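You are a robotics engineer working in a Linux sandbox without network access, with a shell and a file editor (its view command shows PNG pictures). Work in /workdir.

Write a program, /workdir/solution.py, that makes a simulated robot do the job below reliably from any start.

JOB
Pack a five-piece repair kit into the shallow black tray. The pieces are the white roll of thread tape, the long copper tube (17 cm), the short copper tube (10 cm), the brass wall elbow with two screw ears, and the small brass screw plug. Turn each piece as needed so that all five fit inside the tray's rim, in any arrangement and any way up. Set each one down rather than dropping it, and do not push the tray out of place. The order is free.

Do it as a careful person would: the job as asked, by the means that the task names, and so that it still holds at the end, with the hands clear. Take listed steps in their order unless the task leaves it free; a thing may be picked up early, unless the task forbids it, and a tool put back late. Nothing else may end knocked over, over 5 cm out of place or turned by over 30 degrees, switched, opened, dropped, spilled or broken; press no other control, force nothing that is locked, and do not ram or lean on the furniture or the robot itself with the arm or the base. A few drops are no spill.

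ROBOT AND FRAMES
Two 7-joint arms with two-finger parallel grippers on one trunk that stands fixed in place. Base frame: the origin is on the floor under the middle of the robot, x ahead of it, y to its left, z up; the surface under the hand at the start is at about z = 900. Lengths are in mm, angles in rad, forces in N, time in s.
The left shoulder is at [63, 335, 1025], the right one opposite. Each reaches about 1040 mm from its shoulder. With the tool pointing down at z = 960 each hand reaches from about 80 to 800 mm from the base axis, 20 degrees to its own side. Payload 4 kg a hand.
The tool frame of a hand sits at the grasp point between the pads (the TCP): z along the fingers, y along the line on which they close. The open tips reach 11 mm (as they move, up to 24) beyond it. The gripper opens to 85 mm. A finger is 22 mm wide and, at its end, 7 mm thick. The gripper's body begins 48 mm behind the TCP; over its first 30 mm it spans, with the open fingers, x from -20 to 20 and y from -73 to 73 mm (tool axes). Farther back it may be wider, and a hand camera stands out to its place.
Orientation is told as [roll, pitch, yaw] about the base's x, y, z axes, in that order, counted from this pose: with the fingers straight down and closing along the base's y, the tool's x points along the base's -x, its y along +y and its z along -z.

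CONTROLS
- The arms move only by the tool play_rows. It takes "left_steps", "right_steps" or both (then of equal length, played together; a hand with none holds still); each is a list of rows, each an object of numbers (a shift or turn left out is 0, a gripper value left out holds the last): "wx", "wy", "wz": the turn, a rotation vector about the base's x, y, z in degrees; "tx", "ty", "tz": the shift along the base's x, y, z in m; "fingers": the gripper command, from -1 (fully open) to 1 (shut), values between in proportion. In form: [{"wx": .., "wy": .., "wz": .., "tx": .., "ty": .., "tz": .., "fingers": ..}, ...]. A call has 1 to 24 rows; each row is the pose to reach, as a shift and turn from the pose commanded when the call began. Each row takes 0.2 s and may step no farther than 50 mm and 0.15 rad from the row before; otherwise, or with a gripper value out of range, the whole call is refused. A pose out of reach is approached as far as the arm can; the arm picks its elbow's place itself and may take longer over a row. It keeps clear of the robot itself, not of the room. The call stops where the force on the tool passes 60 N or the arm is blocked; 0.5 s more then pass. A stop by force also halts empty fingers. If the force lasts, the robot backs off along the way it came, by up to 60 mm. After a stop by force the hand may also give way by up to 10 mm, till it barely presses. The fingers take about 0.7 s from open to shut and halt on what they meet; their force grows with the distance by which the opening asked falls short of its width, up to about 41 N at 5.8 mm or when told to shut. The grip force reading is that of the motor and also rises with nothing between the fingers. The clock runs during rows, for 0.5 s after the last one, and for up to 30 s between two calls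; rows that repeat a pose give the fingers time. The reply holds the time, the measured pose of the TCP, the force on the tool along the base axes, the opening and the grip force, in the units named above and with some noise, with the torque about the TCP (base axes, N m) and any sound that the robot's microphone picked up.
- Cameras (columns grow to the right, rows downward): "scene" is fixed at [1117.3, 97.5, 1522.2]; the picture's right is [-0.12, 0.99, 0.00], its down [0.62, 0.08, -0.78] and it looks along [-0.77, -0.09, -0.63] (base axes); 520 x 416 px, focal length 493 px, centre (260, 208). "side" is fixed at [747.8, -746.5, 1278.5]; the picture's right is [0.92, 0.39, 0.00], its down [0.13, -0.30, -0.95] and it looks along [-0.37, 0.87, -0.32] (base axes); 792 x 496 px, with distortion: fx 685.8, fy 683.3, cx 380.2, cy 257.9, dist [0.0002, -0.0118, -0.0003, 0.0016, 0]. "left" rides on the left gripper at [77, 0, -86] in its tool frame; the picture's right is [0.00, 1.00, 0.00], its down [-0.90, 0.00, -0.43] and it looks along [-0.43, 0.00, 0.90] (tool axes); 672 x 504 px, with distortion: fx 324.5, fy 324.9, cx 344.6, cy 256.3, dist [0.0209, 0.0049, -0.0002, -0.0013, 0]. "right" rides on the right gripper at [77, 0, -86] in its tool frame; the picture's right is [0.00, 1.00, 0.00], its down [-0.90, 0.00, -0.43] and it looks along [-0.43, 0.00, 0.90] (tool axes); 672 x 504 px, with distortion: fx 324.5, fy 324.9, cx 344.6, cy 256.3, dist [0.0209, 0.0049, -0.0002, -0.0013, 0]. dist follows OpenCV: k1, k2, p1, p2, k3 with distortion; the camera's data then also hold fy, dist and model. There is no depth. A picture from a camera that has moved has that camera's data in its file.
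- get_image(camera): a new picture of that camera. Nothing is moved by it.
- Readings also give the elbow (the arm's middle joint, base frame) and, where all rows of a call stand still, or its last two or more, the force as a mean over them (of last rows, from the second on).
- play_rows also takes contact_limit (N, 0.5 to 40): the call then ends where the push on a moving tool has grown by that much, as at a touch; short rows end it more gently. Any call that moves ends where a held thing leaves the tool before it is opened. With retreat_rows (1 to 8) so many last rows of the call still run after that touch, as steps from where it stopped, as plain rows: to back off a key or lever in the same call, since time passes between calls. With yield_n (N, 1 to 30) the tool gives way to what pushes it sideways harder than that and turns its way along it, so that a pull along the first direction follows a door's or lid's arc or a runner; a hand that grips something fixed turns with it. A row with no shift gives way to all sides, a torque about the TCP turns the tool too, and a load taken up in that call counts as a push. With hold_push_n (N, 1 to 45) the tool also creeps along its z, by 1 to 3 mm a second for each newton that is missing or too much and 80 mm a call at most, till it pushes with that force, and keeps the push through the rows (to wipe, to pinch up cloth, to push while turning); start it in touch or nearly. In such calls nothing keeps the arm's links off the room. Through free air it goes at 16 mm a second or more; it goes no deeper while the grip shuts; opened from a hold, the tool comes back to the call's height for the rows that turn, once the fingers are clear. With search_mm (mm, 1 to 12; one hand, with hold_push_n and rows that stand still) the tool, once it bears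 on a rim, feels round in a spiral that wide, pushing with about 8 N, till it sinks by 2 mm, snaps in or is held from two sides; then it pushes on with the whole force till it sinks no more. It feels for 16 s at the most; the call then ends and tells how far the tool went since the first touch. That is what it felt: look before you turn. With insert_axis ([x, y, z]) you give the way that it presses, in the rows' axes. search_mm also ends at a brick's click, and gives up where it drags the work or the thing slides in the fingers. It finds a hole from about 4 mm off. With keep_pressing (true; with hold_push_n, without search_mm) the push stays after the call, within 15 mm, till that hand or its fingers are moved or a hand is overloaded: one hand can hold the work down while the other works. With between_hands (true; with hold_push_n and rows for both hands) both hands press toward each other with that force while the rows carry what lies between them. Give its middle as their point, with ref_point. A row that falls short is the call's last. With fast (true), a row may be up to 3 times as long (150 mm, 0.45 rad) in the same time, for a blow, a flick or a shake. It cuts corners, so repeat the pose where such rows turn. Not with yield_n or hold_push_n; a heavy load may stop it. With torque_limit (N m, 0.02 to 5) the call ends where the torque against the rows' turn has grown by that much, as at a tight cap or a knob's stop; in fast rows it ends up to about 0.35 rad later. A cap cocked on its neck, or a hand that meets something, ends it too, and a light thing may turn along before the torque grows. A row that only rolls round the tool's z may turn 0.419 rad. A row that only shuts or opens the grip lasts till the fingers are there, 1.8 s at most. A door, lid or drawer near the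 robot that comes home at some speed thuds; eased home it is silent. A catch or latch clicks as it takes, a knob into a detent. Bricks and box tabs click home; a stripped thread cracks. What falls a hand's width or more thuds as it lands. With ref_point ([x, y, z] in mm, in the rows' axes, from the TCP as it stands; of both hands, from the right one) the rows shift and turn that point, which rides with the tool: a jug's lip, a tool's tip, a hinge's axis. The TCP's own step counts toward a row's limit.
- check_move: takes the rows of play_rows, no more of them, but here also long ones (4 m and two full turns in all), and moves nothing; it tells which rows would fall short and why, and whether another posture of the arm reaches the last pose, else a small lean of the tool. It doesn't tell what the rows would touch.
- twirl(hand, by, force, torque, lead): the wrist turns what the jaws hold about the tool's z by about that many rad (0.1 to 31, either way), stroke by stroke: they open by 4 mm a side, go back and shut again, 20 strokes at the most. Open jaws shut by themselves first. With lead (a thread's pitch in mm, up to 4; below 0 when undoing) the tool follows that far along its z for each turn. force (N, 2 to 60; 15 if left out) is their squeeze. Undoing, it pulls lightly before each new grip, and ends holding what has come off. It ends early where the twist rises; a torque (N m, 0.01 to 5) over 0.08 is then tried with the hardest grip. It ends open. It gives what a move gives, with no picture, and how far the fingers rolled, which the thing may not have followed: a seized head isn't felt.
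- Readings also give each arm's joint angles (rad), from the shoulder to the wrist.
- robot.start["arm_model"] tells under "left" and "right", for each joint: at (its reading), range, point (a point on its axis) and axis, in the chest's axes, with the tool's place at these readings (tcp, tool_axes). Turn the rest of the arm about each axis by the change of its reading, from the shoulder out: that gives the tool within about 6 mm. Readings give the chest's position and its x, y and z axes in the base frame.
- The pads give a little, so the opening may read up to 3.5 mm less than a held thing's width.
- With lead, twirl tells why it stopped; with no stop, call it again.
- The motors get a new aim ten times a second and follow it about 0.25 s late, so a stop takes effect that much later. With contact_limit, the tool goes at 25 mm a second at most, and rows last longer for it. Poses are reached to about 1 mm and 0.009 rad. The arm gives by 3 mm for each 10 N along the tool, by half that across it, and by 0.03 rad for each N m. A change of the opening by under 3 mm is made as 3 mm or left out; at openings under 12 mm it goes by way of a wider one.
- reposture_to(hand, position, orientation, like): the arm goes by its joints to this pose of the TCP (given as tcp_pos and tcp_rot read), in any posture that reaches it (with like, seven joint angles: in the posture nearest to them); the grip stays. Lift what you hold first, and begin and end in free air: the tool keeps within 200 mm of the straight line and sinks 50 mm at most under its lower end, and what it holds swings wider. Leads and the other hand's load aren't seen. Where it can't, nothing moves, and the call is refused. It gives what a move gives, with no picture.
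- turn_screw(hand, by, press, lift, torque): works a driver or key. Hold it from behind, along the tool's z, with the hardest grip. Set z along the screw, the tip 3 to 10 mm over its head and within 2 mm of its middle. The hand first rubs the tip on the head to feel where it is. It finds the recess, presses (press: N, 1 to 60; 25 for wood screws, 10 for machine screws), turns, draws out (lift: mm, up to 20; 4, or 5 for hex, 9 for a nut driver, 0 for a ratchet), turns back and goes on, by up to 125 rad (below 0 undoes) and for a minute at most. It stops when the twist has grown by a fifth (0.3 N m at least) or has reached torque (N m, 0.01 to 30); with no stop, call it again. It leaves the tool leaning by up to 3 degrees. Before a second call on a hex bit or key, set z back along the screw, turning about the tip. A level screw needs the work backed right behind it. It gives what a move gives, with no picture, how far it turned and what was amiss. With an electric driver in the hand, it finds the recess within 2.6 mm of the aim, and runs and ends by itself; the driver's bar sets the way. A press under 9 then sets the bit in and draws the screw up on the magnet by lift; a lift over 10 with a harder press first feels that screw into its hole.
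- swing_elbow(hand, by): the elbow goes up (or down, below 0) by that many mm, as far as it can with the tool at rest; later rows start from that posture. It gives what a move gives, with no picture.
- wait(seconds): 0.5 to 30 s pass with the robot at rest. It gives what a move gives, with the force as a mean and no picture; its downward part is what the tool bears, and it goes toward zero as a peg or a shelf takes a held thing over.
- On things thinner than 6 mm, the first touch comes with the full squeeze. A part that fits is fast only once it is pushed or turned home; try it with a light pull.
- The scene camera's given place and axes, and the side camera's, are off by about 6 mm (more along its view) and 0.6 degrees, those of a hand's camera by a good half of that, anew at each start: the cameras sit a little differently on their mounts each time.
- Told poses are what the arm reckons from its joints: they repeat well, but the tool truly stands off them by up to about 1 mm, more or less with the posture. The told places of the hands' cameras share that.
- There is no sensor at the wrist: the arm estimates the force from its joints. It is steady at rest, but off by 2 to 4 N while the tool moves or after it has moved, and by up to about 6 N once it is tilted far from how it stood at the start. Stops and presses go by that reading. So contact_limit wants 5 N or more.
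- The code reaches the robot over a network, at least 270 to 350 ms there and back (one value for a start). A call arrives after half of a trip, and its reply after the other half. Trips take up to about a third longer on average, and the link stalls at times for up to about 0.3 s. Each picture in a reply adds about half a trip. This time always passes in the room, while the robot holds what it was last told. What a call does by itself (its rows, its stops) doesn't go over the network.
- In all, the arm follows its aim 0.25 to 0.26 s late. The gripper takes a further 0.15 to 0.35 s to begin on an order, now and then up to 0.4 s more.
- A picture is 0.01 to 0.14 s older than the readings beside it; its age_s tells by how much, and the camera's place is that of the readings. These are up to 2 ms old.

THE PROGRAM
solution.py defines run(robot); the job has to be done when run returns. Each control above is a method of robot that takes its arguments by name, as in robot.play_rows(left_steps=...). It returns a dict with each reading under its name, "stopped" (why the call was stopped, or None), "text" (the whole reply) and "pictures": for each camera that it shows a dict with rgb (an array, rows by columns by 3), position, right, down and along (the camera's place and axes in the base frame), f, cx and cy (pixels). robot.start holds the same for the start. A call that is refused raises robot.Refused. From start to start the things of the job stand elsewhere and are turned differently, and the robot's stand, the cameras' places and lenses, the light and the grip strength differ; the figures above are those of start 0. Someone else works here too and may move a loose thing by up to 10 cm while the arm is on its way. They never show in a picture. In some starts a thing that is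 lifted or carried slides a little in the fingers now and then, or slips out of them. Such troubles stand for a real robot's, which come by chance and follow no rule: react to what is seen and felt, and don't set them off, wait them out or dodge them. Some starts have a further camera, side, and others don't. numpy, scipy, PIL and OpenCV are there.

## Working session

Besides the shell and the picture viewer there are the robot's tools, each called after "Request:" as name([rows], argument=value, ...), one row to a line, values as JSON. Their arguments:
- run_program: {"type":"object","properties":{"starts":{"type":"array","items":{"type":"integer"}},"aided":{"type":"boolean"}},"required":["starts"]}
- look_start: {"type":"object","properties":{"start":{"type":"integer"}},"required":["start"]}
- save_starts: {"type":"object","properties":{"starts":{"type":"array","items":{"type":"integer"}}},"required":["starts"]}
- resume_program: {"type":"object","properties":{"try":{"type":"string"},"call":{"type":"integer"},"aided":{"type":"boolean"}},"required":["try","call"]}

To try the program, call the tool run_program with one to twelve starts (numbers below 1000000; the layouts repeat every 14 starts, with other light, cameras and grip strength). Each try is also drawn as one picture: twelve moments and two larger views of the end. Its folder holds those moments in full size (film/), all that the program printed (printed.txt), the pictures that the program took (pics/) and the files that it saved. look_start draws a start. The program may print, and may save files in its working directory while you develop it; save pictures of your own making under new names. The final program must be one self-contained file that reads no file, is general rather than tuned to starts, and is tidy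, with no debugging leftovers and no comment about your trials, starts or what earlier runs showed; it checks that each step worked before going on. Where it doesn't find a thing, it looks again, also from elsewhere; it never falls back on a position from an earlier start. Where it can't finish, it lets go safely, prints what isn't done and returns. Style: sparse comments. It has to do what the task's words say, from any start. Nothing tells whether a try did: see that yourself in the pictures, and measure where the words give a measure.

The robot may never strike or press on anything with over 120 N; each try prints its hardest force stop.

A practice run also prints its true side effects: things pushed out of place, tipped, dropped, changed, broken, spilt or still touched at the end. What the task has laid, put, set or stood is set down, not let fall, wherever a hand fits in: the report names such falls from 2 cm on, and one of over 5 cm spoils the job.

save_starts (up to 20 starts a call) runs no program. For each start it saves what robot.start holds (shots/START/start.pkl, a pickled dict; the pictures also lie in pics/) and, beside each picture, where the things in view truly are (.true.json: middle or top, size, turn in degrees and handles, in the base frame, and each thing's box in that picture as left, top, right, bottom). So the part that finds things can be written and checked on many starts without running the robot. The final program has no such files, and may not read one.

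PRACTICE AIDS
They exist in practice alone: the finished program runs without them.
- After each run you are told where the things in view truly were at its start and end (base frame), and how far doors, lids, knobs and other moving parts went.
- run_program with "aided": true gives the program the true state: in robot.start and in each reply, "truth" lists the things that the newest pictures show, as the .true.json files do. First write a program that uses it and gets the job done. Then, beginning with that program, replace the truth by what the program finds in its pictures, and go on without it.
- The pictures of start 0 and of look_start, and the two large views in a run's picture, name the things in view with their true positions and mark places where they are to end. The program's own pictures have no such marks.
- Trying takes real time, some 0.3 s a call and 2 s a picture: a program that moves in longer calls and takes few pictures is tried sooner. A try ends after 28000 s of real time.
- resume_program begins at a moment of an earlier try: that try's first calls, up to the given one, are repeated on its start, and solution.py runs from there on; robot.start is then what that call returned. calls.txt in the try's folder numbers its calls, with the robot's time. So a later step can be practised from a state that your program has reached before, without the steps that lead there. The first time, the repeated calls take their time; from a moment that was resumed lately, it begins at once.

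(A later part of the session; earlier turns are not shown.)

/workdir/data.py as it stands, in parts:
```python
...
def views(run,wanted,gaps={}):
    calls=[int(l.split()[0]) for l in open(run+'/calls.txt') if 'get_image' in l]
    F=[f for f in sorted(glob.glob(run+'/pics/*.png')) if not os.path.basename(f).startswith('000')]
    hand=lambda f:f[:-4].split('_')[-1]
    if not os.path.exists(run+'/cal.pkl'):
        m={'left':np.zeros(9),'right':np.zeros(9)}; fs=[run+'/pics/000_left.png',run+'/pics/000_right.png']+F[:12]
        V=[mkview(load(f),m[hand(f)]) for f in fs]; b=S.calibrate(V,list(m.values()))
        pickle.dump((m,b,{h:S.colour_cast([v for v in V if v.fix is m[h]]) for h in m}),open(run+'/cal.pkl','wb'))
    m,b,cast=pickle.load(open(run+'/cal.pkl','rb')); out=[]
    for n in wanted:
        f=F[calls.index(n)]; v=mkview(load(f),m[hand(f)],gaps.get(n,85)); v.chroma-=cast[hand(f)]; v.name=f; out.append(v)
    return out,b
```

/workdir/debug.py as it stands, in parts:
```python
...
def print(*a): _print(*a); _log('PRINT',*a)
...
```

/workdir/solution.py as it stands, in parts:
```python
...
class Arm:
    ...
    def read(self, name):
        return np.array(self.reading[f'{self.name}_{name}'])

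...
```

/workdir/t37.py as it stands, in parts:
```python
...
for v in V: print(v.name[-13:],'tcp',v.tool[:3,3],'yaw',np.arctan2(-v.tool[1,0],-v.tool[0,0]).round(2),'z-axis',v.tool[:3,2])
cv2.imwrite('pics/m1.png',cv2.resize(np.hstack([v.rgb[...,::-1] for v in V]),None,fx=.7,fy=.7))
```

Request:
run_program(starts=[700007,700008,700009,700010,700011,700012,700013])

```text
start 700007: the program ran to its end; ended at 318 s after 174 calls; force stops 0; side effects: none; picture: runs/027_start700007/film.png
truly, at the start (base frame, mm): roll of thread tape middle [395.0, 228.0, 907.0], turned -61.0 degrees; tube tray top [480.0, -110.0, 904.0], turned -90.0 degrees; long copper tube middle [397.0, 82.0, 908.0], turned 137.0 degrees; short copper tube middle [574.0, 385.0, 908.0], turned -145.0 degrees; hex brass wall elbow middle [572.0, 222.0, 916.0], turned 101.0 degrees; brass test plug middle [692.0, -414.0, 913.0], turned 99.0 degrees; tube tray middle [480.0, -110.0, 911.0], turned -90.0 degrees; sanding block middle [430.0, -330.0, 915.0], turned -85.0 degrees; hand cup brush middle [545.0, -343.0, 912.0], turned 82.0 degrees; tare key middle [685.0, 125.0, 947.0], slid to -0.0 (shut 0.0, open 2.0); sample key middle [685.0, 78.0, 947.0], slid to -0.0 (shut 0.0, open 2.0); scale power key middle [685.0, 170.0, 947.0], slid to -0.0 (shut 0.0, open 2.0); tin of end caps middle [670.0, -75.0, 925.0], turned -90.0 degrees; new copper end cap middle [670.0, -96.0, 911.0], turned -90.0 degrees; new copper end cap middle [682.0, -59.0, 911.0], turned 10.0 degrees; new copper end cap middle [689.0, -81.0, 911.0], turned -40.0 degrees
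truly, at the end (base frame, mm): roll of thread tape middle [507.0, -64.0, 911.0], turned -104.0 degrees; tube tray top [480.0, -110.0, 904.0], turned -90.0 degrees; long copper tube middle [469.0, -111.0, 912.0], turned 90.0 degrees; short copper tube middle [452.0, -70.0, 912.0], turned -90.0 degrees; hex brass wall elbow middle [511.0, -170.0, 920.0], turned 90.0 degrees; brass test plug middle [440.0, -173.0, 917.0], turned 125.0 degrees; vice jaw middle [354.0, -670.0, 970.0], slid to 0.0 (shut 0.0, open 80.0); vice screw bar middle [280.0, -670.0, 946.0], turned to 0.0 degrees (shut 0.0, open 200.0); sanding block middle [430.0, -330.0, 915.0], turned -85.0 degrees; batch card middle [560.0, -470.0, 900.0], turned 0.0 degrees; hand cup brush middle [545.0, -343.0, 912.0], turned 82.0 degrees; copper coupling middle [639.0, 547.0, 909.0], turned -113.0 degrees; copper coupling middle [651.0, 512.0, 909.0], turned -67.0 degrees; copper coupling middle [657.0, 541.0, 909.0], turned -111.0 degrees; copper coupling middle [660.0, 570.0, 909.0], turned -109.0 degrees; rubber stamp middle [680.0, -540.0, 939.0], turned -90.0 degrees
truly, parts that move: tare key slides from 0 (shut) to 2 (open) mm: -0 at the start, -0 to -0 on the way, -0 at the end; sample key slides from 0 (shut) to 2 (open) mm: -0 at the start, -0 to -0 on the way, -0 at the end; scale power key slides from 0 (shut) to 2 (open) mm: -0 at the start, -0 to -0 on the way, -0 at the end; brusher spindle brush turns from 0 (shut) to 360 (open) degrees: 0 at the start, 0 to 0 on the way, 0 at the end; brusher switch turns from -11 (shut) to 11 (open) degrees: -11 at the start, -11 to -11 on the way, -11 at the end; vice jaw slides from 0 (shut) to 80 (open) mm: 0 at the start, 0 to 0 on the way, 0 at the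 end; vice screw bar turns from 0 (shut) to 200 (open) degrees: 0 at the start, 0 to 0 on the way, 0 at the end
All five pieces are in the tray.

start 700008: the program ran to its end; ended at 314 s after 182 calls; force stops 0; side effects: none; picture: runs/027_start700008/film.png
truly, at the start (base frame, mm): roll of thread tape middle [515.0, 87.0, 907.0], turned 52.0 degrees; tube tray top [442.0, -132.0, 904.0], turned 56.0 degrees; long copper tube middle [383.0, 129.0, 908.0], turned 66.0 degrees; short copper tube middle [519.0, 370.0, 908.0], turned 21.0 degrees; hex brass wall elbow middle [482.0, 193.0, 916.0], turned -140.0 degrees; brass test plug middle [491.0, -294.0, 913.0], turned 86.0 degrees; scale power key middle [685.0, 120.0, 947.0], slid to -0.0 (shut 0.0, open 2.0); tare key middle [685.0, 75.0, 947.0], slid to -0.0 (shut 0.0, open 2.0); sample key middle [685.0, 28.0, 947.0], slid to -0.0 (shut 0.0, open 2.0); tube tray middle [442.0, -132.0, 911.0], turned 56.0 degrees; sanding block middle [430.0, -380.0, 915.0], turned -85.0 degrees; new copper end cap middle [658.0, -109.0, 911.0], turned 60.0 degrees; new copper end cap middle [650.0, -131.0, 911.0], turned 110.0 degrees; new copper end cap middle [682.0, -109.0, 911.0], turned 10.0 degrees; tin of end caps middle [670.0, -125.0, 925.0], turned -90.0 degrees; copper coupling middle [711.0, 356.0, 909.0], turned -93.0 degrees
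truly, at the end (base frame, mm): roll of thread tape middle [491.0, -108.0, 911.0], turned 2.0 degrees; tube tray top [442.0, -132.0, 904.0], turned 56.0 degrees; long copper tube middle [432.0, -129.0, 912.0], turned -124.0 degrees; short copper tube middle [440.0, -83.0, 912.0], turned 56.0 degrees; hex brass wall elbow middle [433.0, -200.0, 920.0], turned -124.0 degrees; brass test plug middle [374.0, -161.0, 917.0], turned -163.0 degrees; vice jaw middle [354.0, -720.0, 970.0], slid to 0.0 (shut 0.0, open 80.0); vice screw bar middle [280.0, -720.0, 946.0], turned to 0.0 degrees (shut 0.0, open 200.0); sanding block middle [430.0, -380.0, 915.0], turned -85.0 degrees; batch card middle [560.0, -520.0, 900.0], turned 0.0 degrees; hand cup brush middle [545.0, -393.0, 912.0], turned 82.0 degrees; copper coupling middle [639.0, 497.0, 909.0], turned -113.0 degrees; copper coupling middle [660.0, 520.0, 909.0], turned -109.0 degrees; copper coupling middle [657.0, 491.0, 909.0], turned -111.0 degrees; copper coupling middle [651.0, 462.0, 909.0], turned -67.0 degrees; rubber stamp middle [680.0, -590.0, 939.0], turned -90.0 degrees
truly, parts that move: scale power key slides from 0 (shut) to 2 (open) mm: -0 at the start, -0 to -0 on the way, -0 at the end; tare key slides from 0 (shut) to 2 (open) mm: -0 at the start, -0 to -0 on the way, -0 at the end; sample key slides from 0 (shut) to 2 (open) mm: -0 at the start, -0 to -0 on the way, -0 at the end; brusher spindle brush turns from 0 (shut) to 360 (open) degrees: 0 at the start, 0 to 0 on the way, 0 at the end; brusher switch turns from -11 (shut) to 11 (open) degrees: -11 at the start, -11 to -11 on the way, -11 at the end; vice jaw slides from 0 (shut) to 80 (open) mm: 0 at the start, 0 to 0 on the way, 0 at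 the end; vice screw bar turns from 0 (shut) to 200 (open) degrees: 0 at the start, 0 to 0 on the way, 0 at the end
All five pieces are in the tray.

start 700009: the program ran to its end; ended at 332 s after 180 calls; force stops 0; side effects: none; picture: runs/027_start700009/film.png
truly, at the start (base frame, mm): roll of thread tape middle [520.0, 28.0, 907.0], turned 13.0 degrees; tube tray top [486.0, -135.0, 904.0], turned -10.0 degrees; long copper tube middle [382.0, 144.0, 908.0], turned -87.0 degrees; short copper tube middle [506.0, 469.0, 908.0], turned -57.0 degrees; hex brass wall elbow middle [498.0, 215.0, 916.0], turned 98.0 degrees; brass test plug middle [575.0, -288.0, 913.0], turned 178.0 degrees; tube tray middle [486.0, -135.0, 911.0], turned -10.0 degrees; sanding block middle [430.0, -380.0, 915.0], turned -85.0 degrees; scale power key middle [685.0, 120.0, 947.0], slid to -0.0 (shut 0.0, open 2.0); tare key middle [685.0, 75.0, 947.0], slid to -0.0 (shut 0.0, open 2.0); sample key middle [685.0, 28.0, 947.0], slid to -0.0 (shut 0.0, open 2.0); hand cup brush middle [545.0, -393.0, 912.0], turned 82.0 degrees; new copper end cap middle [650.0, -131.0, 911.0], turned 110.0 degrees; tin of end caps middle [670.0, -125.0, 925.0], turned -90.0 degrees
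truly, at the end (base frame, mm): roll of thread tape middle [437.0, -154.0, 911.0], turned -74.0 degrees; tube tray top [486.0, -135.0, 904.0], turned -10.0 degrees; long copper tube middle [491.0, -127.0, 912.0], turned -10.0 degrees; short copper tube middle [451.0, -102.0, 912.0], turned -10.0 degrees; hex brass wall elbow middle [538.0, -176.0, 920.0], turned 5.0 degrees; brass test plug middle [554.0, -105.0, 917.0], turned 44.0 degrees; vice jaw middle [354.0, -720.0, 970.0], slid to 0.0 (shut 0.0, open 80.0); vice screw bar middle [280.0, -720.0, 946.0], turned to 0.0 degrees (shut 0.0, open 200.0); sanding block middle [430.0, -380.0, 915.0], turned -85.0 degrees; batch card middle [560.0, -520.0, 900.0], turned 0.0 degrees; hand cup brush middle [545.0, -393.0, 912.0], turned 82.0 degrees; copper coupling middle [639.0, 497.0, 909.0], turned -113.0 degrees; copper coupling middle [660.0, 520.0, 909.0], turned -109.0 degrees; copper coupling middle [657.0, 491.0, 909.0], turned -111.0 degrees; copper coupling middle [651.0, 462.0, 909.0], turned -67.0 degrees; copper slip coupling middle [668.0, 547.0, 909.0], turned -110.0 degrees
truly, parts that move: scale power key slides from 0 (shut) to 2 (open) mm: -0 at the start, -0 to -0 on the way, -0 at the end; tare key slides from 0 (shut) to 2 (open) mm: -0 at the start, -0 to -0 on the way, -0 at the end; sample key slides from 0 (shut) to 2 (open) mm: -0 at the start, -0 to -0 on the way, -0 at the end; brusher spindle brush turns from 0 (shut) to 360 (open) degrees: 0 at the start, 0 to 0 on the way, 0 at the end; brusher switch turns from -11 (shut) to 11 (open) degrees: -11 at the start, -11 to -11 on the way, -11 at the end; vice jaw slides from 0 (shut) to 80 (open) mm: 0 at the start, 0 to 0 on the way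, 0 at the end; vice screw bar turns from 0 (shut) to 200 (open) degrees: 0 at the start, 0 to 0 on the way, 0 at the end
All five pieces are in the tray.

start 700010: the program ran to its end; ended at 336 s after 194 calls; force stops 0; side effects: none; picture: runs/027_start700010/film.png
truly, at the start (base frame, mm): roll of thread tape middle [539.0, 21.0, 907.0], turned 56.0 degrees; tube tray top [486.0, -178.0, 904.0], turned -2.0 degrees; long copper tube middle [530.0, -68.0, 908.0], turned 14.0 degrees; short copper tube middle [536.0, 370.0, 908.0], turned 114.0 degrees; hex brass wall elbow middle [591.0, 119.0, 916.0], turned -165.0 degrees; brass test plug middle [658.0, -279.0, 913.0], turned 121.0 degrees; tube tray middle [486.0, -178.0, 911.0], turned -2.0 degrees; sanding block middle [480.0, -430.0, 915.0], turned -85.0 degrees; scale power key middle [735.0, 70.0, 947.0], slid to -0.0 (shut 0.0, open 2.0); tare key middle [735.0, 25.0, 947.0], slid to -0.0 (shut 0.0, open 2.0); sample key middle [735.0, -22.0, 947.0], slid to -0.0 (shut 0.0, open 2.0); hand cup brush middle [595.0, -443.0, 912.0], turned 82.0 degrees; new copper end cap middle [700.0, -181.0, 911.0], turned 110.0 degrees; new copper end cap middle [708.0, -159.0, 911.0], turned 60.0 degrees; new copper end cap middle [720.0, -196.0, 911.0], turned -90.0 degrees; tin of end caps middle [720.0, -175.0, 925.0], turned -90.0 degrees
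truly, at the end (base frame, mm): roll of thread tape middle [439.0, -203.0, 911.0], turned -180.0 degrees; tube tray top [486.0, -178.0, 904.0], turned -2.0 degrees; long copper tube middle [487.0, -168.0, 912.0], turned -3.0 degrees; short copper tube middle [446.0, -148.0, 912.0], turned 177.0 degrees; hex brass wall elbow middle [544.0, -212.0, 920.0], turned 178.0 degrees; brass test plug middle [549.0, -141.0, 917.0], turned 136.0 degrees; vice jaw middle [404.0, -770.0, 970.0], slid to 0.0 (shut 0.0, open 80.0); vice screw bar middle [330.0, -770.0, 946.0], turned to 0.0 degrees (shut 0.0, open 200.0); sanding block middle [480.0, -430.0, 915.0], turned -85.0 degrees; hand cup brush middle [595.0, -443.0, 912.0], turned 82.0 degrees; batch card middle [610.0, -570.0, 900.0], turned 0.0 degrees; copper coupling middle [689.0, 447.0, 909.0], turned -113.0 degrees
truly, parts that move: scale power key slides from 0 (shut) to 2 (open) mm: -0 at the start, -0 to -0 on the way, -0 at the end; tare key slides from 0 (shut) to 2 (open) mm: -0 at the start, -0 to -0 on the way, -0 at the end; sample key slides from 0 (shut) to 2 (open) mm: -0 at the start, -0 to -0 on the way, -0 at the end; brusher spindle brush turns from 0 (shut) to 360 (open) degrees: 0 at the start, 0 to 0 on the way, 0 at the end; vice jaw slides from 0 (shut) to 80 (open) mm: 0 at the start, 0 to 0 on the way, 0 at the end; vice screw bar turns from 0 (shut) to 200 (open) degrees: 0 at the start, 0 to 0 on the way, 0 at the end
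elbow: the left arm stopped: stopped in row 12 (left hand): the held thing left the tool; the commanded pose is now the measured one
All five pieces are in the tray.

start 700011: the program ran to its end; ended at 326 s after 179 calls; force stops 0; side effects: none; picture: runs/027_start700011/film.png
truly, at the start (base frame, mm): roll of thread tape middle [570.0, 69.0, 907.0], turned -130.0 degrees; tube tray top [492.0, -212.0, 904.0], turned 1.0 degrees; long copper tube middle [484.0, 62.0, 908.0], turned 94.0 degrees; short copper tube middle [564.0, 426.0, 908.0], turned 70.0 degrees; hex brass wall elbow middle [564.0, 142.0, 916.0], turned 177.0 degrees; brass test plug middle [770.0, -169.0, 913.0], turned -3.0 degrees; scale power key middle [685.0, 120.0, 947.0], slid to -0.0 (shut 0.0, open 2.0); tare key middle [685.0, 75.0, 947.0], slid to -0.0 (shut 0.0, open 2.0); sample key middle [685.0, 28.0, 947.0], slid to -0.0 (shut 0.0, open 2.0); tube tray middle [492.0, -212.0, 911.0], turned 1.0 degrees; sanding block middle [430.0, -380.0, 915.0], turned -85.0 degrees; new copper end cap middle [658.0, -109.0, 911.0], turned 60.0 degrees; new copper end cap middle [650.0, -131.0, 911.0], turned 110.0 degrees; new copper end cap middle [682.0, -109.0, 911.0], turned 10.0 degrees; tin of end caps middle [670.0, -125.0, 925.0], turned -90.0 degrees; new copper end cap middle [670.0, -125.0, 911.0], turned 160.0 degrees
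truly, at the end (base frame, mm): roll of thread tape middle [448.0, -240.0, 911.0], turned -75.0 degrees; tube tray top [492.0, -212.0, 904.0], turned 1.0 degrees; long copper tube middle [493.0, -202.0, 912.0], turned -179.0 degrees; short copper tube middle [451.0, -184.0, 912.0], turned -179.0 degrees; hex brass wall elbow middle [553.0, -243.0, 920.0], turned -179.0 degrees; brass test plug middle [554.0, -171.0, 917.0], turned 45.0 degrees; vice jaw middle [354.0, -720.0, 970.0], slid to 0.0 (shut 0.0, open 80.0); vice screw bar middle [280.0, -720.0, 946.0], turned to 0.0 degrees (shut 0.0, open 200.0); sanding block middle [430.0, -380.0, 915.0], turned -85.0 degrees; batch card middle [560.0, -520.0, 900.0], turned 0.0 degrees; hand cup brush middle [545.0, -393.0, 912.0], turned 82.0 degrees; copper coupling middle [639.0, 497.0, 909.0], turned -113.0 degrees; copper coupling middle [660.0, 520.0, 909.0], turned -109.0 degrees; copper coupling middle [657.0, 491.0, 909.0], turned -111.0 degrees; copper coupling middle [651.0, 462.0, 909.0], turned -67.0 degrees; copper slip coupling middle [668.0, 547.0, 909.0], turned -110.0 degrees
truly, parts that move: scale power key slides from 0 (shut) to 2 (open) mm: -0 at the start, -0 to -0 on the way, -0 at the end; tare key slides from 0 (shut) to 2 (open) mm: -0 at the start, -0 to -0 on the way, -0 at the end; sample key slides from 0 (shut) to 2 (open) mm: -0 at the start, -0 to -0 on the way, -0 at the end; brusher spindle brush turns from 0 (shut) to 360 (open) degrees: 0 at the start, 0 to 0 on the way, 0 at the end; brusher switch turns from -11 (shut) to 11 (open) degrees: -11 at the start, -11 to -11 on the way, -11 at the end; vice jaw slides from 0 (shut) to 80 (open) mm: 0 at the start, 0 to 0 on the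 way, 0 at the end; vice screw bar turns from 0 (shut) to 200 (open) degrees: 0 at the start, 0 to 0 on the way, 0 at the end
All five pieces are in the tray.

start 700012: the program ran to its end; ended at 327 s after 176 calls; force stops 0; side effects: none; picture: runs/027_start700012/film.png
truly, at the start (base frame, mm): roll of thread tape middle [571.0, 40.0, 907.0], turned -170.0 degrees; tube tray top [511.0, -116.0, 904.0], turned -14.0 degrees; long copper tube middle [465.0, 101.0, 908.0], turned -75.0 degrees; short copper tube middle [421.0, 246.0, 908.0], turned -7.0 degrees; hex brass wall elbow middle [556.0, 199.0, 916.0], turned 23.0 degrees; brass test plug middle [681.0, -256.0, 913.0], turned 36.0 degrees; tube tray middle [511.0, -116.0, 911.0], turned -14.0 degrees; sanding block middle [430.0, -380.0, 915.0], turned -85.0 degrees; hand cup brush middle [545.0, -393.0, 912.0], turned 82.0 degrees; new copper end cap middle [651.0, -131.0, 911.0], turned 110.0 degrees; new copper end cap middle [670.0, -146.0, 911.0], turned -90.0 degrees; new copper end cap middle [658.0, -108.0, 911.0], turned 60.0 degrees; tin of end caps middle [670.0, -125.0, 925.0], turned -90.0 degrees; new copper end cap middle [670.0, -125.0, 911.0], turned 160.0 degrees; new copper end cap middle [689.0, -131.0, 911.0], turned -40.0 degrees; new copper end cap middle [682.0, -108.0, 911.0], turned 10.0 degrees
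truly, at the end (base frame, mm): roll of thread tape middle [461.0, -130.0, 911.0], turned 75.0 degrees; tube tray top [511.0, -116.0, 904.0], turned -14.0 degrees; long copper tube middle [514.0, -106.0, 912.0], turned 166.0 degrees; short copper tube middle [481.0, -78.0, 912.0], turned -14.0 degrees; hex brass wall elbow middle [562.0, -160.0, 920.0], turned 15.0 degrees; brass test plug middle [582.0, -93.0, 917.0], turned -155.0 degrees; vice jaw middle [355.0, -720.0, 970.0], slid to 0.0 (shut 0.0, open 80.0); vice screw bar middle [280.0, -720.0, 946.0], turned to 0.0 degrees (shut 0.0, open 200.0); sanding block middle [430.0, -380.0, 915.0], turned -85.0 degrees; batch card middle [560.0, -520.0, 900.0], turned 0.0 degrees; hand cup brush middle [545.0, -393.0, 912.0], turned 82.0 degrees; copper coupling middle [639.0, 497.0, 909.0], turned -113.0 degrees; copper coupling middle [657.0, 491.0, 909.0], turned -111.0 degrees; copper coupling middle [651.0, 462.0, 909.0], turned -67.0 degrees; rubber stamp middle [680.0, -590.0, 939.0], turned -90.0 degrees; copper coupling middle [674.0, 453.0, 909.0], turned -90.0 degrees
truly, parts that move: brusher spindle brush turns from 0 (shut) to 360 (open) degrees: 0 at the start, 0 to 0 on the way, 0 at the end; brusher switch turns from -11 (shut) to 11 (open) degrees: -11 at the start, -11 to -11 on the way, -11 at the end; scale power key slides from 0 (shut) to 2 (open) mm: -0 at the start, -0 to -0 on the way, -0 at the end; tare key slides from 0 (shut) to 2 (open) mm: -0 at the start, -0 to -0 on the way, -0 at the end; vice jaw slides from 0 (shut) to 80 (open) mm: 0 at the start, 0 to 0 on the way, 0 at the end; vice screw bar turns from 0 (shut) to 200 (open) degrees: 0 at the start, 0 to 0 on the way, 0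 at the end; sample key slides from 0 (shut) to 2 (open) mm: -0 at the start, -0 to -0 on the way, -0 at the end
All five pieces are in the tray.

start 700013: the program ran to its end; ended at 306 s after 182 calls; force stops 0; side effects: none; picture: runs/027_start700013/film.png
truly, at the start (base frame, mm): roll of thread tape middle [358.0, 222.0, 907.0], turned 12.0 degrees; tube tray top [385.0, -127.0, 904.0], turned -46.0 degrees; long copper tube middle [350.0, 86.0, 908.0], turned 52.0 degrees; short copper tube middle [477.0, 510.0, 908.0], turned -47.0 degrees; hex brass wall elbow middle [464.0, 196.0, 916.0], turned 30.0 degrees; brass test plug middle [615.0, -384.0, 913.0], turned 50.0 degrees; tube tray middle [385.0, -127.0, 911.0], turned -46.0 degrees; sanding block middle [380.0, -330.0, 915.0], turned -85.0 degrees; new copper end cap middle [600.0, -81.0, 911.0], turned 110.0 degrees; hand cup brush middle [495.0, -343.0, 912.0], turned 82.0 degrees; tin of end caps middle [620.0, -75.0, 925.0], turned -90.0 degrees; new copper end cap middle [608.0, -59.0, 911.0], turned 60.0 degrees; new copper end cap middle [620.0, -75.0, 911.0], turned 160.0 degrees; brusher spindle brush middle [721.0, -260.0, 1025.0], turned to 0.0 degrees (shut 0.0, open 360.0); new copper end cap middle [639.0, -81.0, 911.0], turned -40.0 degrees; new copper end cap middle [632.0, -59.0, 911.0], turned 10.0 degrees
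truly, at the end (base frame, mm): roll of thread tape middle [333.0, -112.0, 911.0], turned -154.0 degrees; tube tray top [385.0, -127.0, 904.0], turned -46.0 degrees; long copper tube middle [392.0, -121.0, 912.0], turned 134.0 degrees; short copper tube middle [377.0, -78.0, 912.0], turned -46.0 degrees; hex brass wall elbow middle [403.0, -191.0, 920.0], turned -46.0 degrees; brass test plug middle [458.0, -143.0, 917.0], turned 94.0 degrees; vice jaw middle [304.0, -670.0, 970.0], slid to 0.0 (shut 0.0, open 80.0); vice screw bar middle [230.0, -670.0, 946.0], turned to 0.0 degrees (shut 0.0, open 200.0); batch card middle [510.0, -470.0, 900.0], turned 0.0 degrees; sanding block middle [380.0, -330.0, 915.0], turned -85.0 degrees; hand cup brush middle [495.0, -343.0, 912.0], turned 82.0 degrees; copper coupling middle [589.0, 547.0, 909.0], turned -113.0 degrees; copper coupling middle [601.0, 512.0, 909.0], turned -67.0 degrees; copper coupling middle [607.0, 541.0, 909.0], turned -111.0 degrees; copper coupling middle [610.0, 570.0, 909.0], turned -109.0 degrees; rubber stamp middle [630.0, -540.0, 939.0], turned -90.0 degrees
truly, parts that move: brusher spindle brush turns from 0 (shut) to 360 (open) degrees: 0 at the start, 0 to 0 on the way, 0 at the end; scale power key slides from 0 (shut) to 2 (open) mm: -0 at the start, -0 to -0 on the way, -0 at the end; brusher switch turns from -11 (shut) to 11 (open) degrees: -11 at the start, -11 to -11 on the way, -11 at the end; tare key slides from 0 (shut) to 2 (open) mm: -0 at the start, -0 to -0 on the way, -0 at the end; sample key slides from 0 (shut) to 2 (open) mm: -0 at the start, -0 to -0 on the way, -0 at the end; vice jaw slides from 0 (shut) to 80 (open) mm: 0 at the start, 0 to 0 on the way, 0 at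 the end; vice screw bar turns from 0 (shut) to 200 (open) degrees: 0 at the start, 0 to 0 on the way, 0 at the end
All five pieces are in the tray.
```

```bash
cd /workdir && python3 - <<'EOF'
import re
s=open('/workdir/t36.py').read()
new='''D={44133:(441,-142,63,486,-115,431,-139,63,432,-95,-117,442,-212,62,377,-180),
700000:(401,-178,-86,425,-131,391,-175,-86,369,-139,94,436,-237,-86,365,-242),
700001:(525,-199,89,554,-154,514,-199,89,497,-159,89,556,-259,-91,483,-260),
700002:(437,7,99,457,58,429,3,-80,402,43,-81,479,-47,-81,408,-61),
700003:(439,-129,-69,449,-76,430,-132,-69,398,-102,111,490,-174,111,424,-201),
700004:(500,-165,-82,520,-115,490,-167,98,466,-129,-82,537,-219,-97,469,-232),
700005:(441,-142,63,486,-115,432,-139,62,434,-92,-118,442,-211,63,379,-179),
700006:(499,-138,-140,482,-189,495,-128,40,448,-143,40,566,-122,40,522,-68),
700007:(480,-110,-90,507,-64,469,-111,90,452,-70,-90,511,-170,90,440,-173),
700008:(442,-132,56,491,-108,432,-129,-124,440,-83,56,433,-200,-124,374,-161),
700009:(486,-135,-10,437,-154,491,-127,-10,451,-102,-10,538,-176,5,554,-105),
700010:(486,-178,-2,439,-203,487,-168,-3,446,-148,177,544,-212,178,549,-141),
700011:(492,-212,1,448,-240,493,-202,-179,451,-184,-179,553,-243,-179,554,-171),
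700012:(511,-116,-14,461,-130,514,-106,166,481,-78,-14,562,-160,15,582,-93),
700013:(385,-127,-46,333,-112,392,-121,134,377,-78,-46,403,-191,-46,458,-143)}
P={'''
exec(re.sub(r'D=\{.*?\nP=\{',new,s,flags=re.S))
import glob,cv2,numpy as np
ims=[]
for run in sorted(glob.glob('runs/026_*')+glob.glob('runs/027_*')):
    f=sorted(glob.glob(run+'/pics/*.png'))[-1]
    im=cv2.resize(cv2.imread(f),None,fx=.42,fy=.42,interpolation=cv2.INTER_AREA)
    cv2.putText(im,run.split('start')[1],(4,16),0,.5,(0,255,255),1); ims.append(im)
cv2.imwrite('pics/m1.png',np.vstack([np.hstack(ims[k:k+5]) for k in (0,5,10)]))
EOF
for r in runs/026_* runs/027_*; do cmp -s solution.py $r/solution.py || echo "differs: $r"; done; echo compared; tail -4 solution.py; grep -c -i -E "debug|truth|sabot|open\(" solution.py; cat runs/026_*/printed.txt runs/027_*/printed.txt | cut -c1-100 | sort | uniq -c
```

```text
44133 [3.4 8.1 7.2 3.4 8.2]
700000 [4.  6.3 3.9 4.1 7.6]
700001 [3.  9.8 5.5 4.5 7.1]
700002 [3.5 7.2 4.  3.5 8.8]
700003 [2.9 9.6 5.1 5.  8.2]
700004 [4.5 9.4 4.6 5.6 8. ]
700005 [3.4 8.5 3.5 4.3 9.6]
700006 [3.2 6.6 2.7 3.8 9.2]
700007 [4.2 9.  5.  5.4 8. ]
700008 [4.  6.9 5.5 4.  7.9]
700009 [4.  6.5 4.8 5.9 6.7]
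700010 [4.6 9.2 3.8 4.5 8.8]
700011 [4.  8.8 4.5 4.4 8.1]
700012 [5.6 9.5 6.7 4.6 8.5]
700013 [4.2 9.5 4.2 5.  6.6]
compared


def run(robot):
    Packer(robot).pack()
0
     15 All five pieces are in the tray.
      1 elbow: the left arm stopped: stopped in row 12 (left hand): the held thing left the tool; the comman
      1 elbow: the left arm stopped: stopped in row 3 (left hand): the held thing left the tool; the command
      1 plug: the right arm fell short
      2 tape: it is no longer where it was seen
```

View /workdir/pics/m1.png

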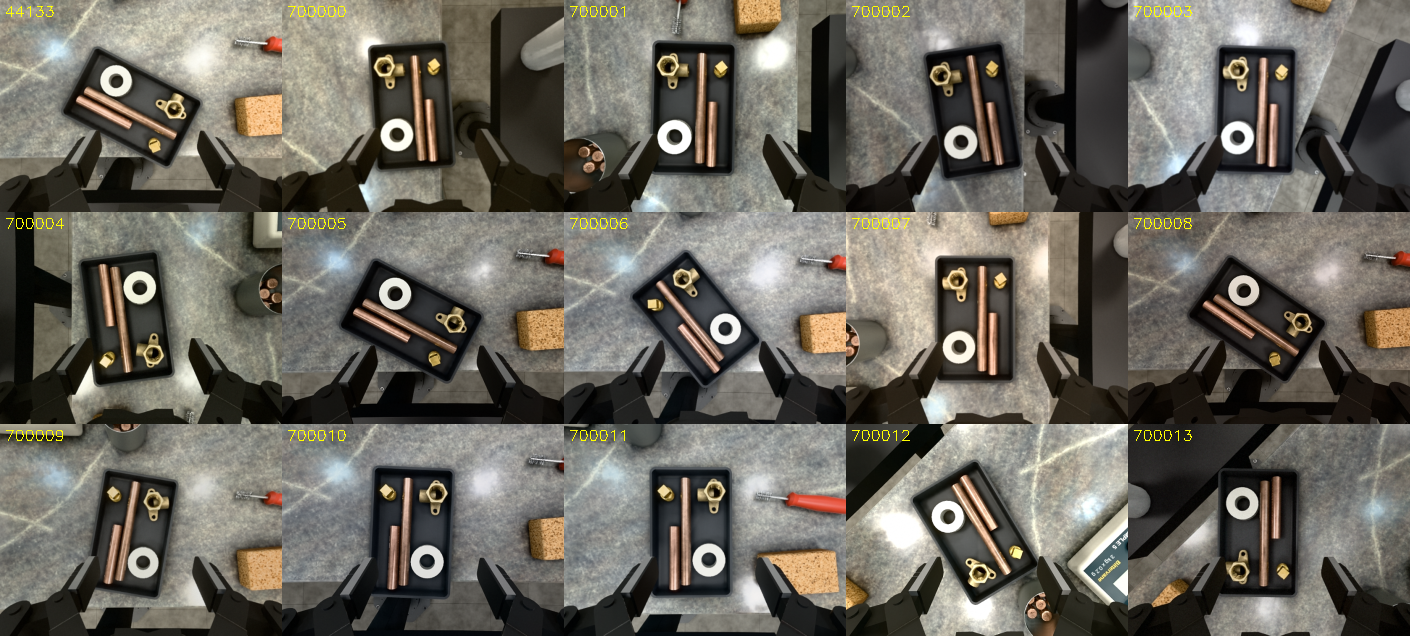

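```bash
cd /workdir && ls -l solution.py && python3 -c "import ast;ast.parse(open('solution.py').read());print('parses')" && wc -l solution.py && grep -nE "open\(|truth|pickle|np\.load|imread|imwrite" solution.py; ls -d runs/* 2>/dev/null | tail -4; for f in $(find . -path ./src -prune -o -name 'solution.py' -print | grep -E '02[67]'); do cmp solution.py $f && echo same $f; done
```

```text
-rw-r--r-- 1 agent agent 80124 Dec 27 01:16 solution.py
parses
1643 solution.py
runs/027_start700010
runs/027_start700011
runs/027_start700012
runs/027_start700013
same ./runs/026_start700004/solution.py
same ./runs/026_start44133/solution.py
same ./runs/026_start700003/solution.py
same ./runs/027_start700008/solution.py
same ./runs/026_start700006/solution.py
same ./runs/027_start700007/solution.py
same ./runs/026_start700005/solution.py
same ./runs/027_start700011/solution.py
same ./runs/027_start700010/solution.py
same ./runs/026_start700001/solution.py
same ./runs/027_start700009/solution.py
same ./runs/027_start700013/solution.py
same ./runs/026_start700000/solution.py
same ./runs/026_start700002/solution.py
same ./runs/027_start700012/solution.py
```

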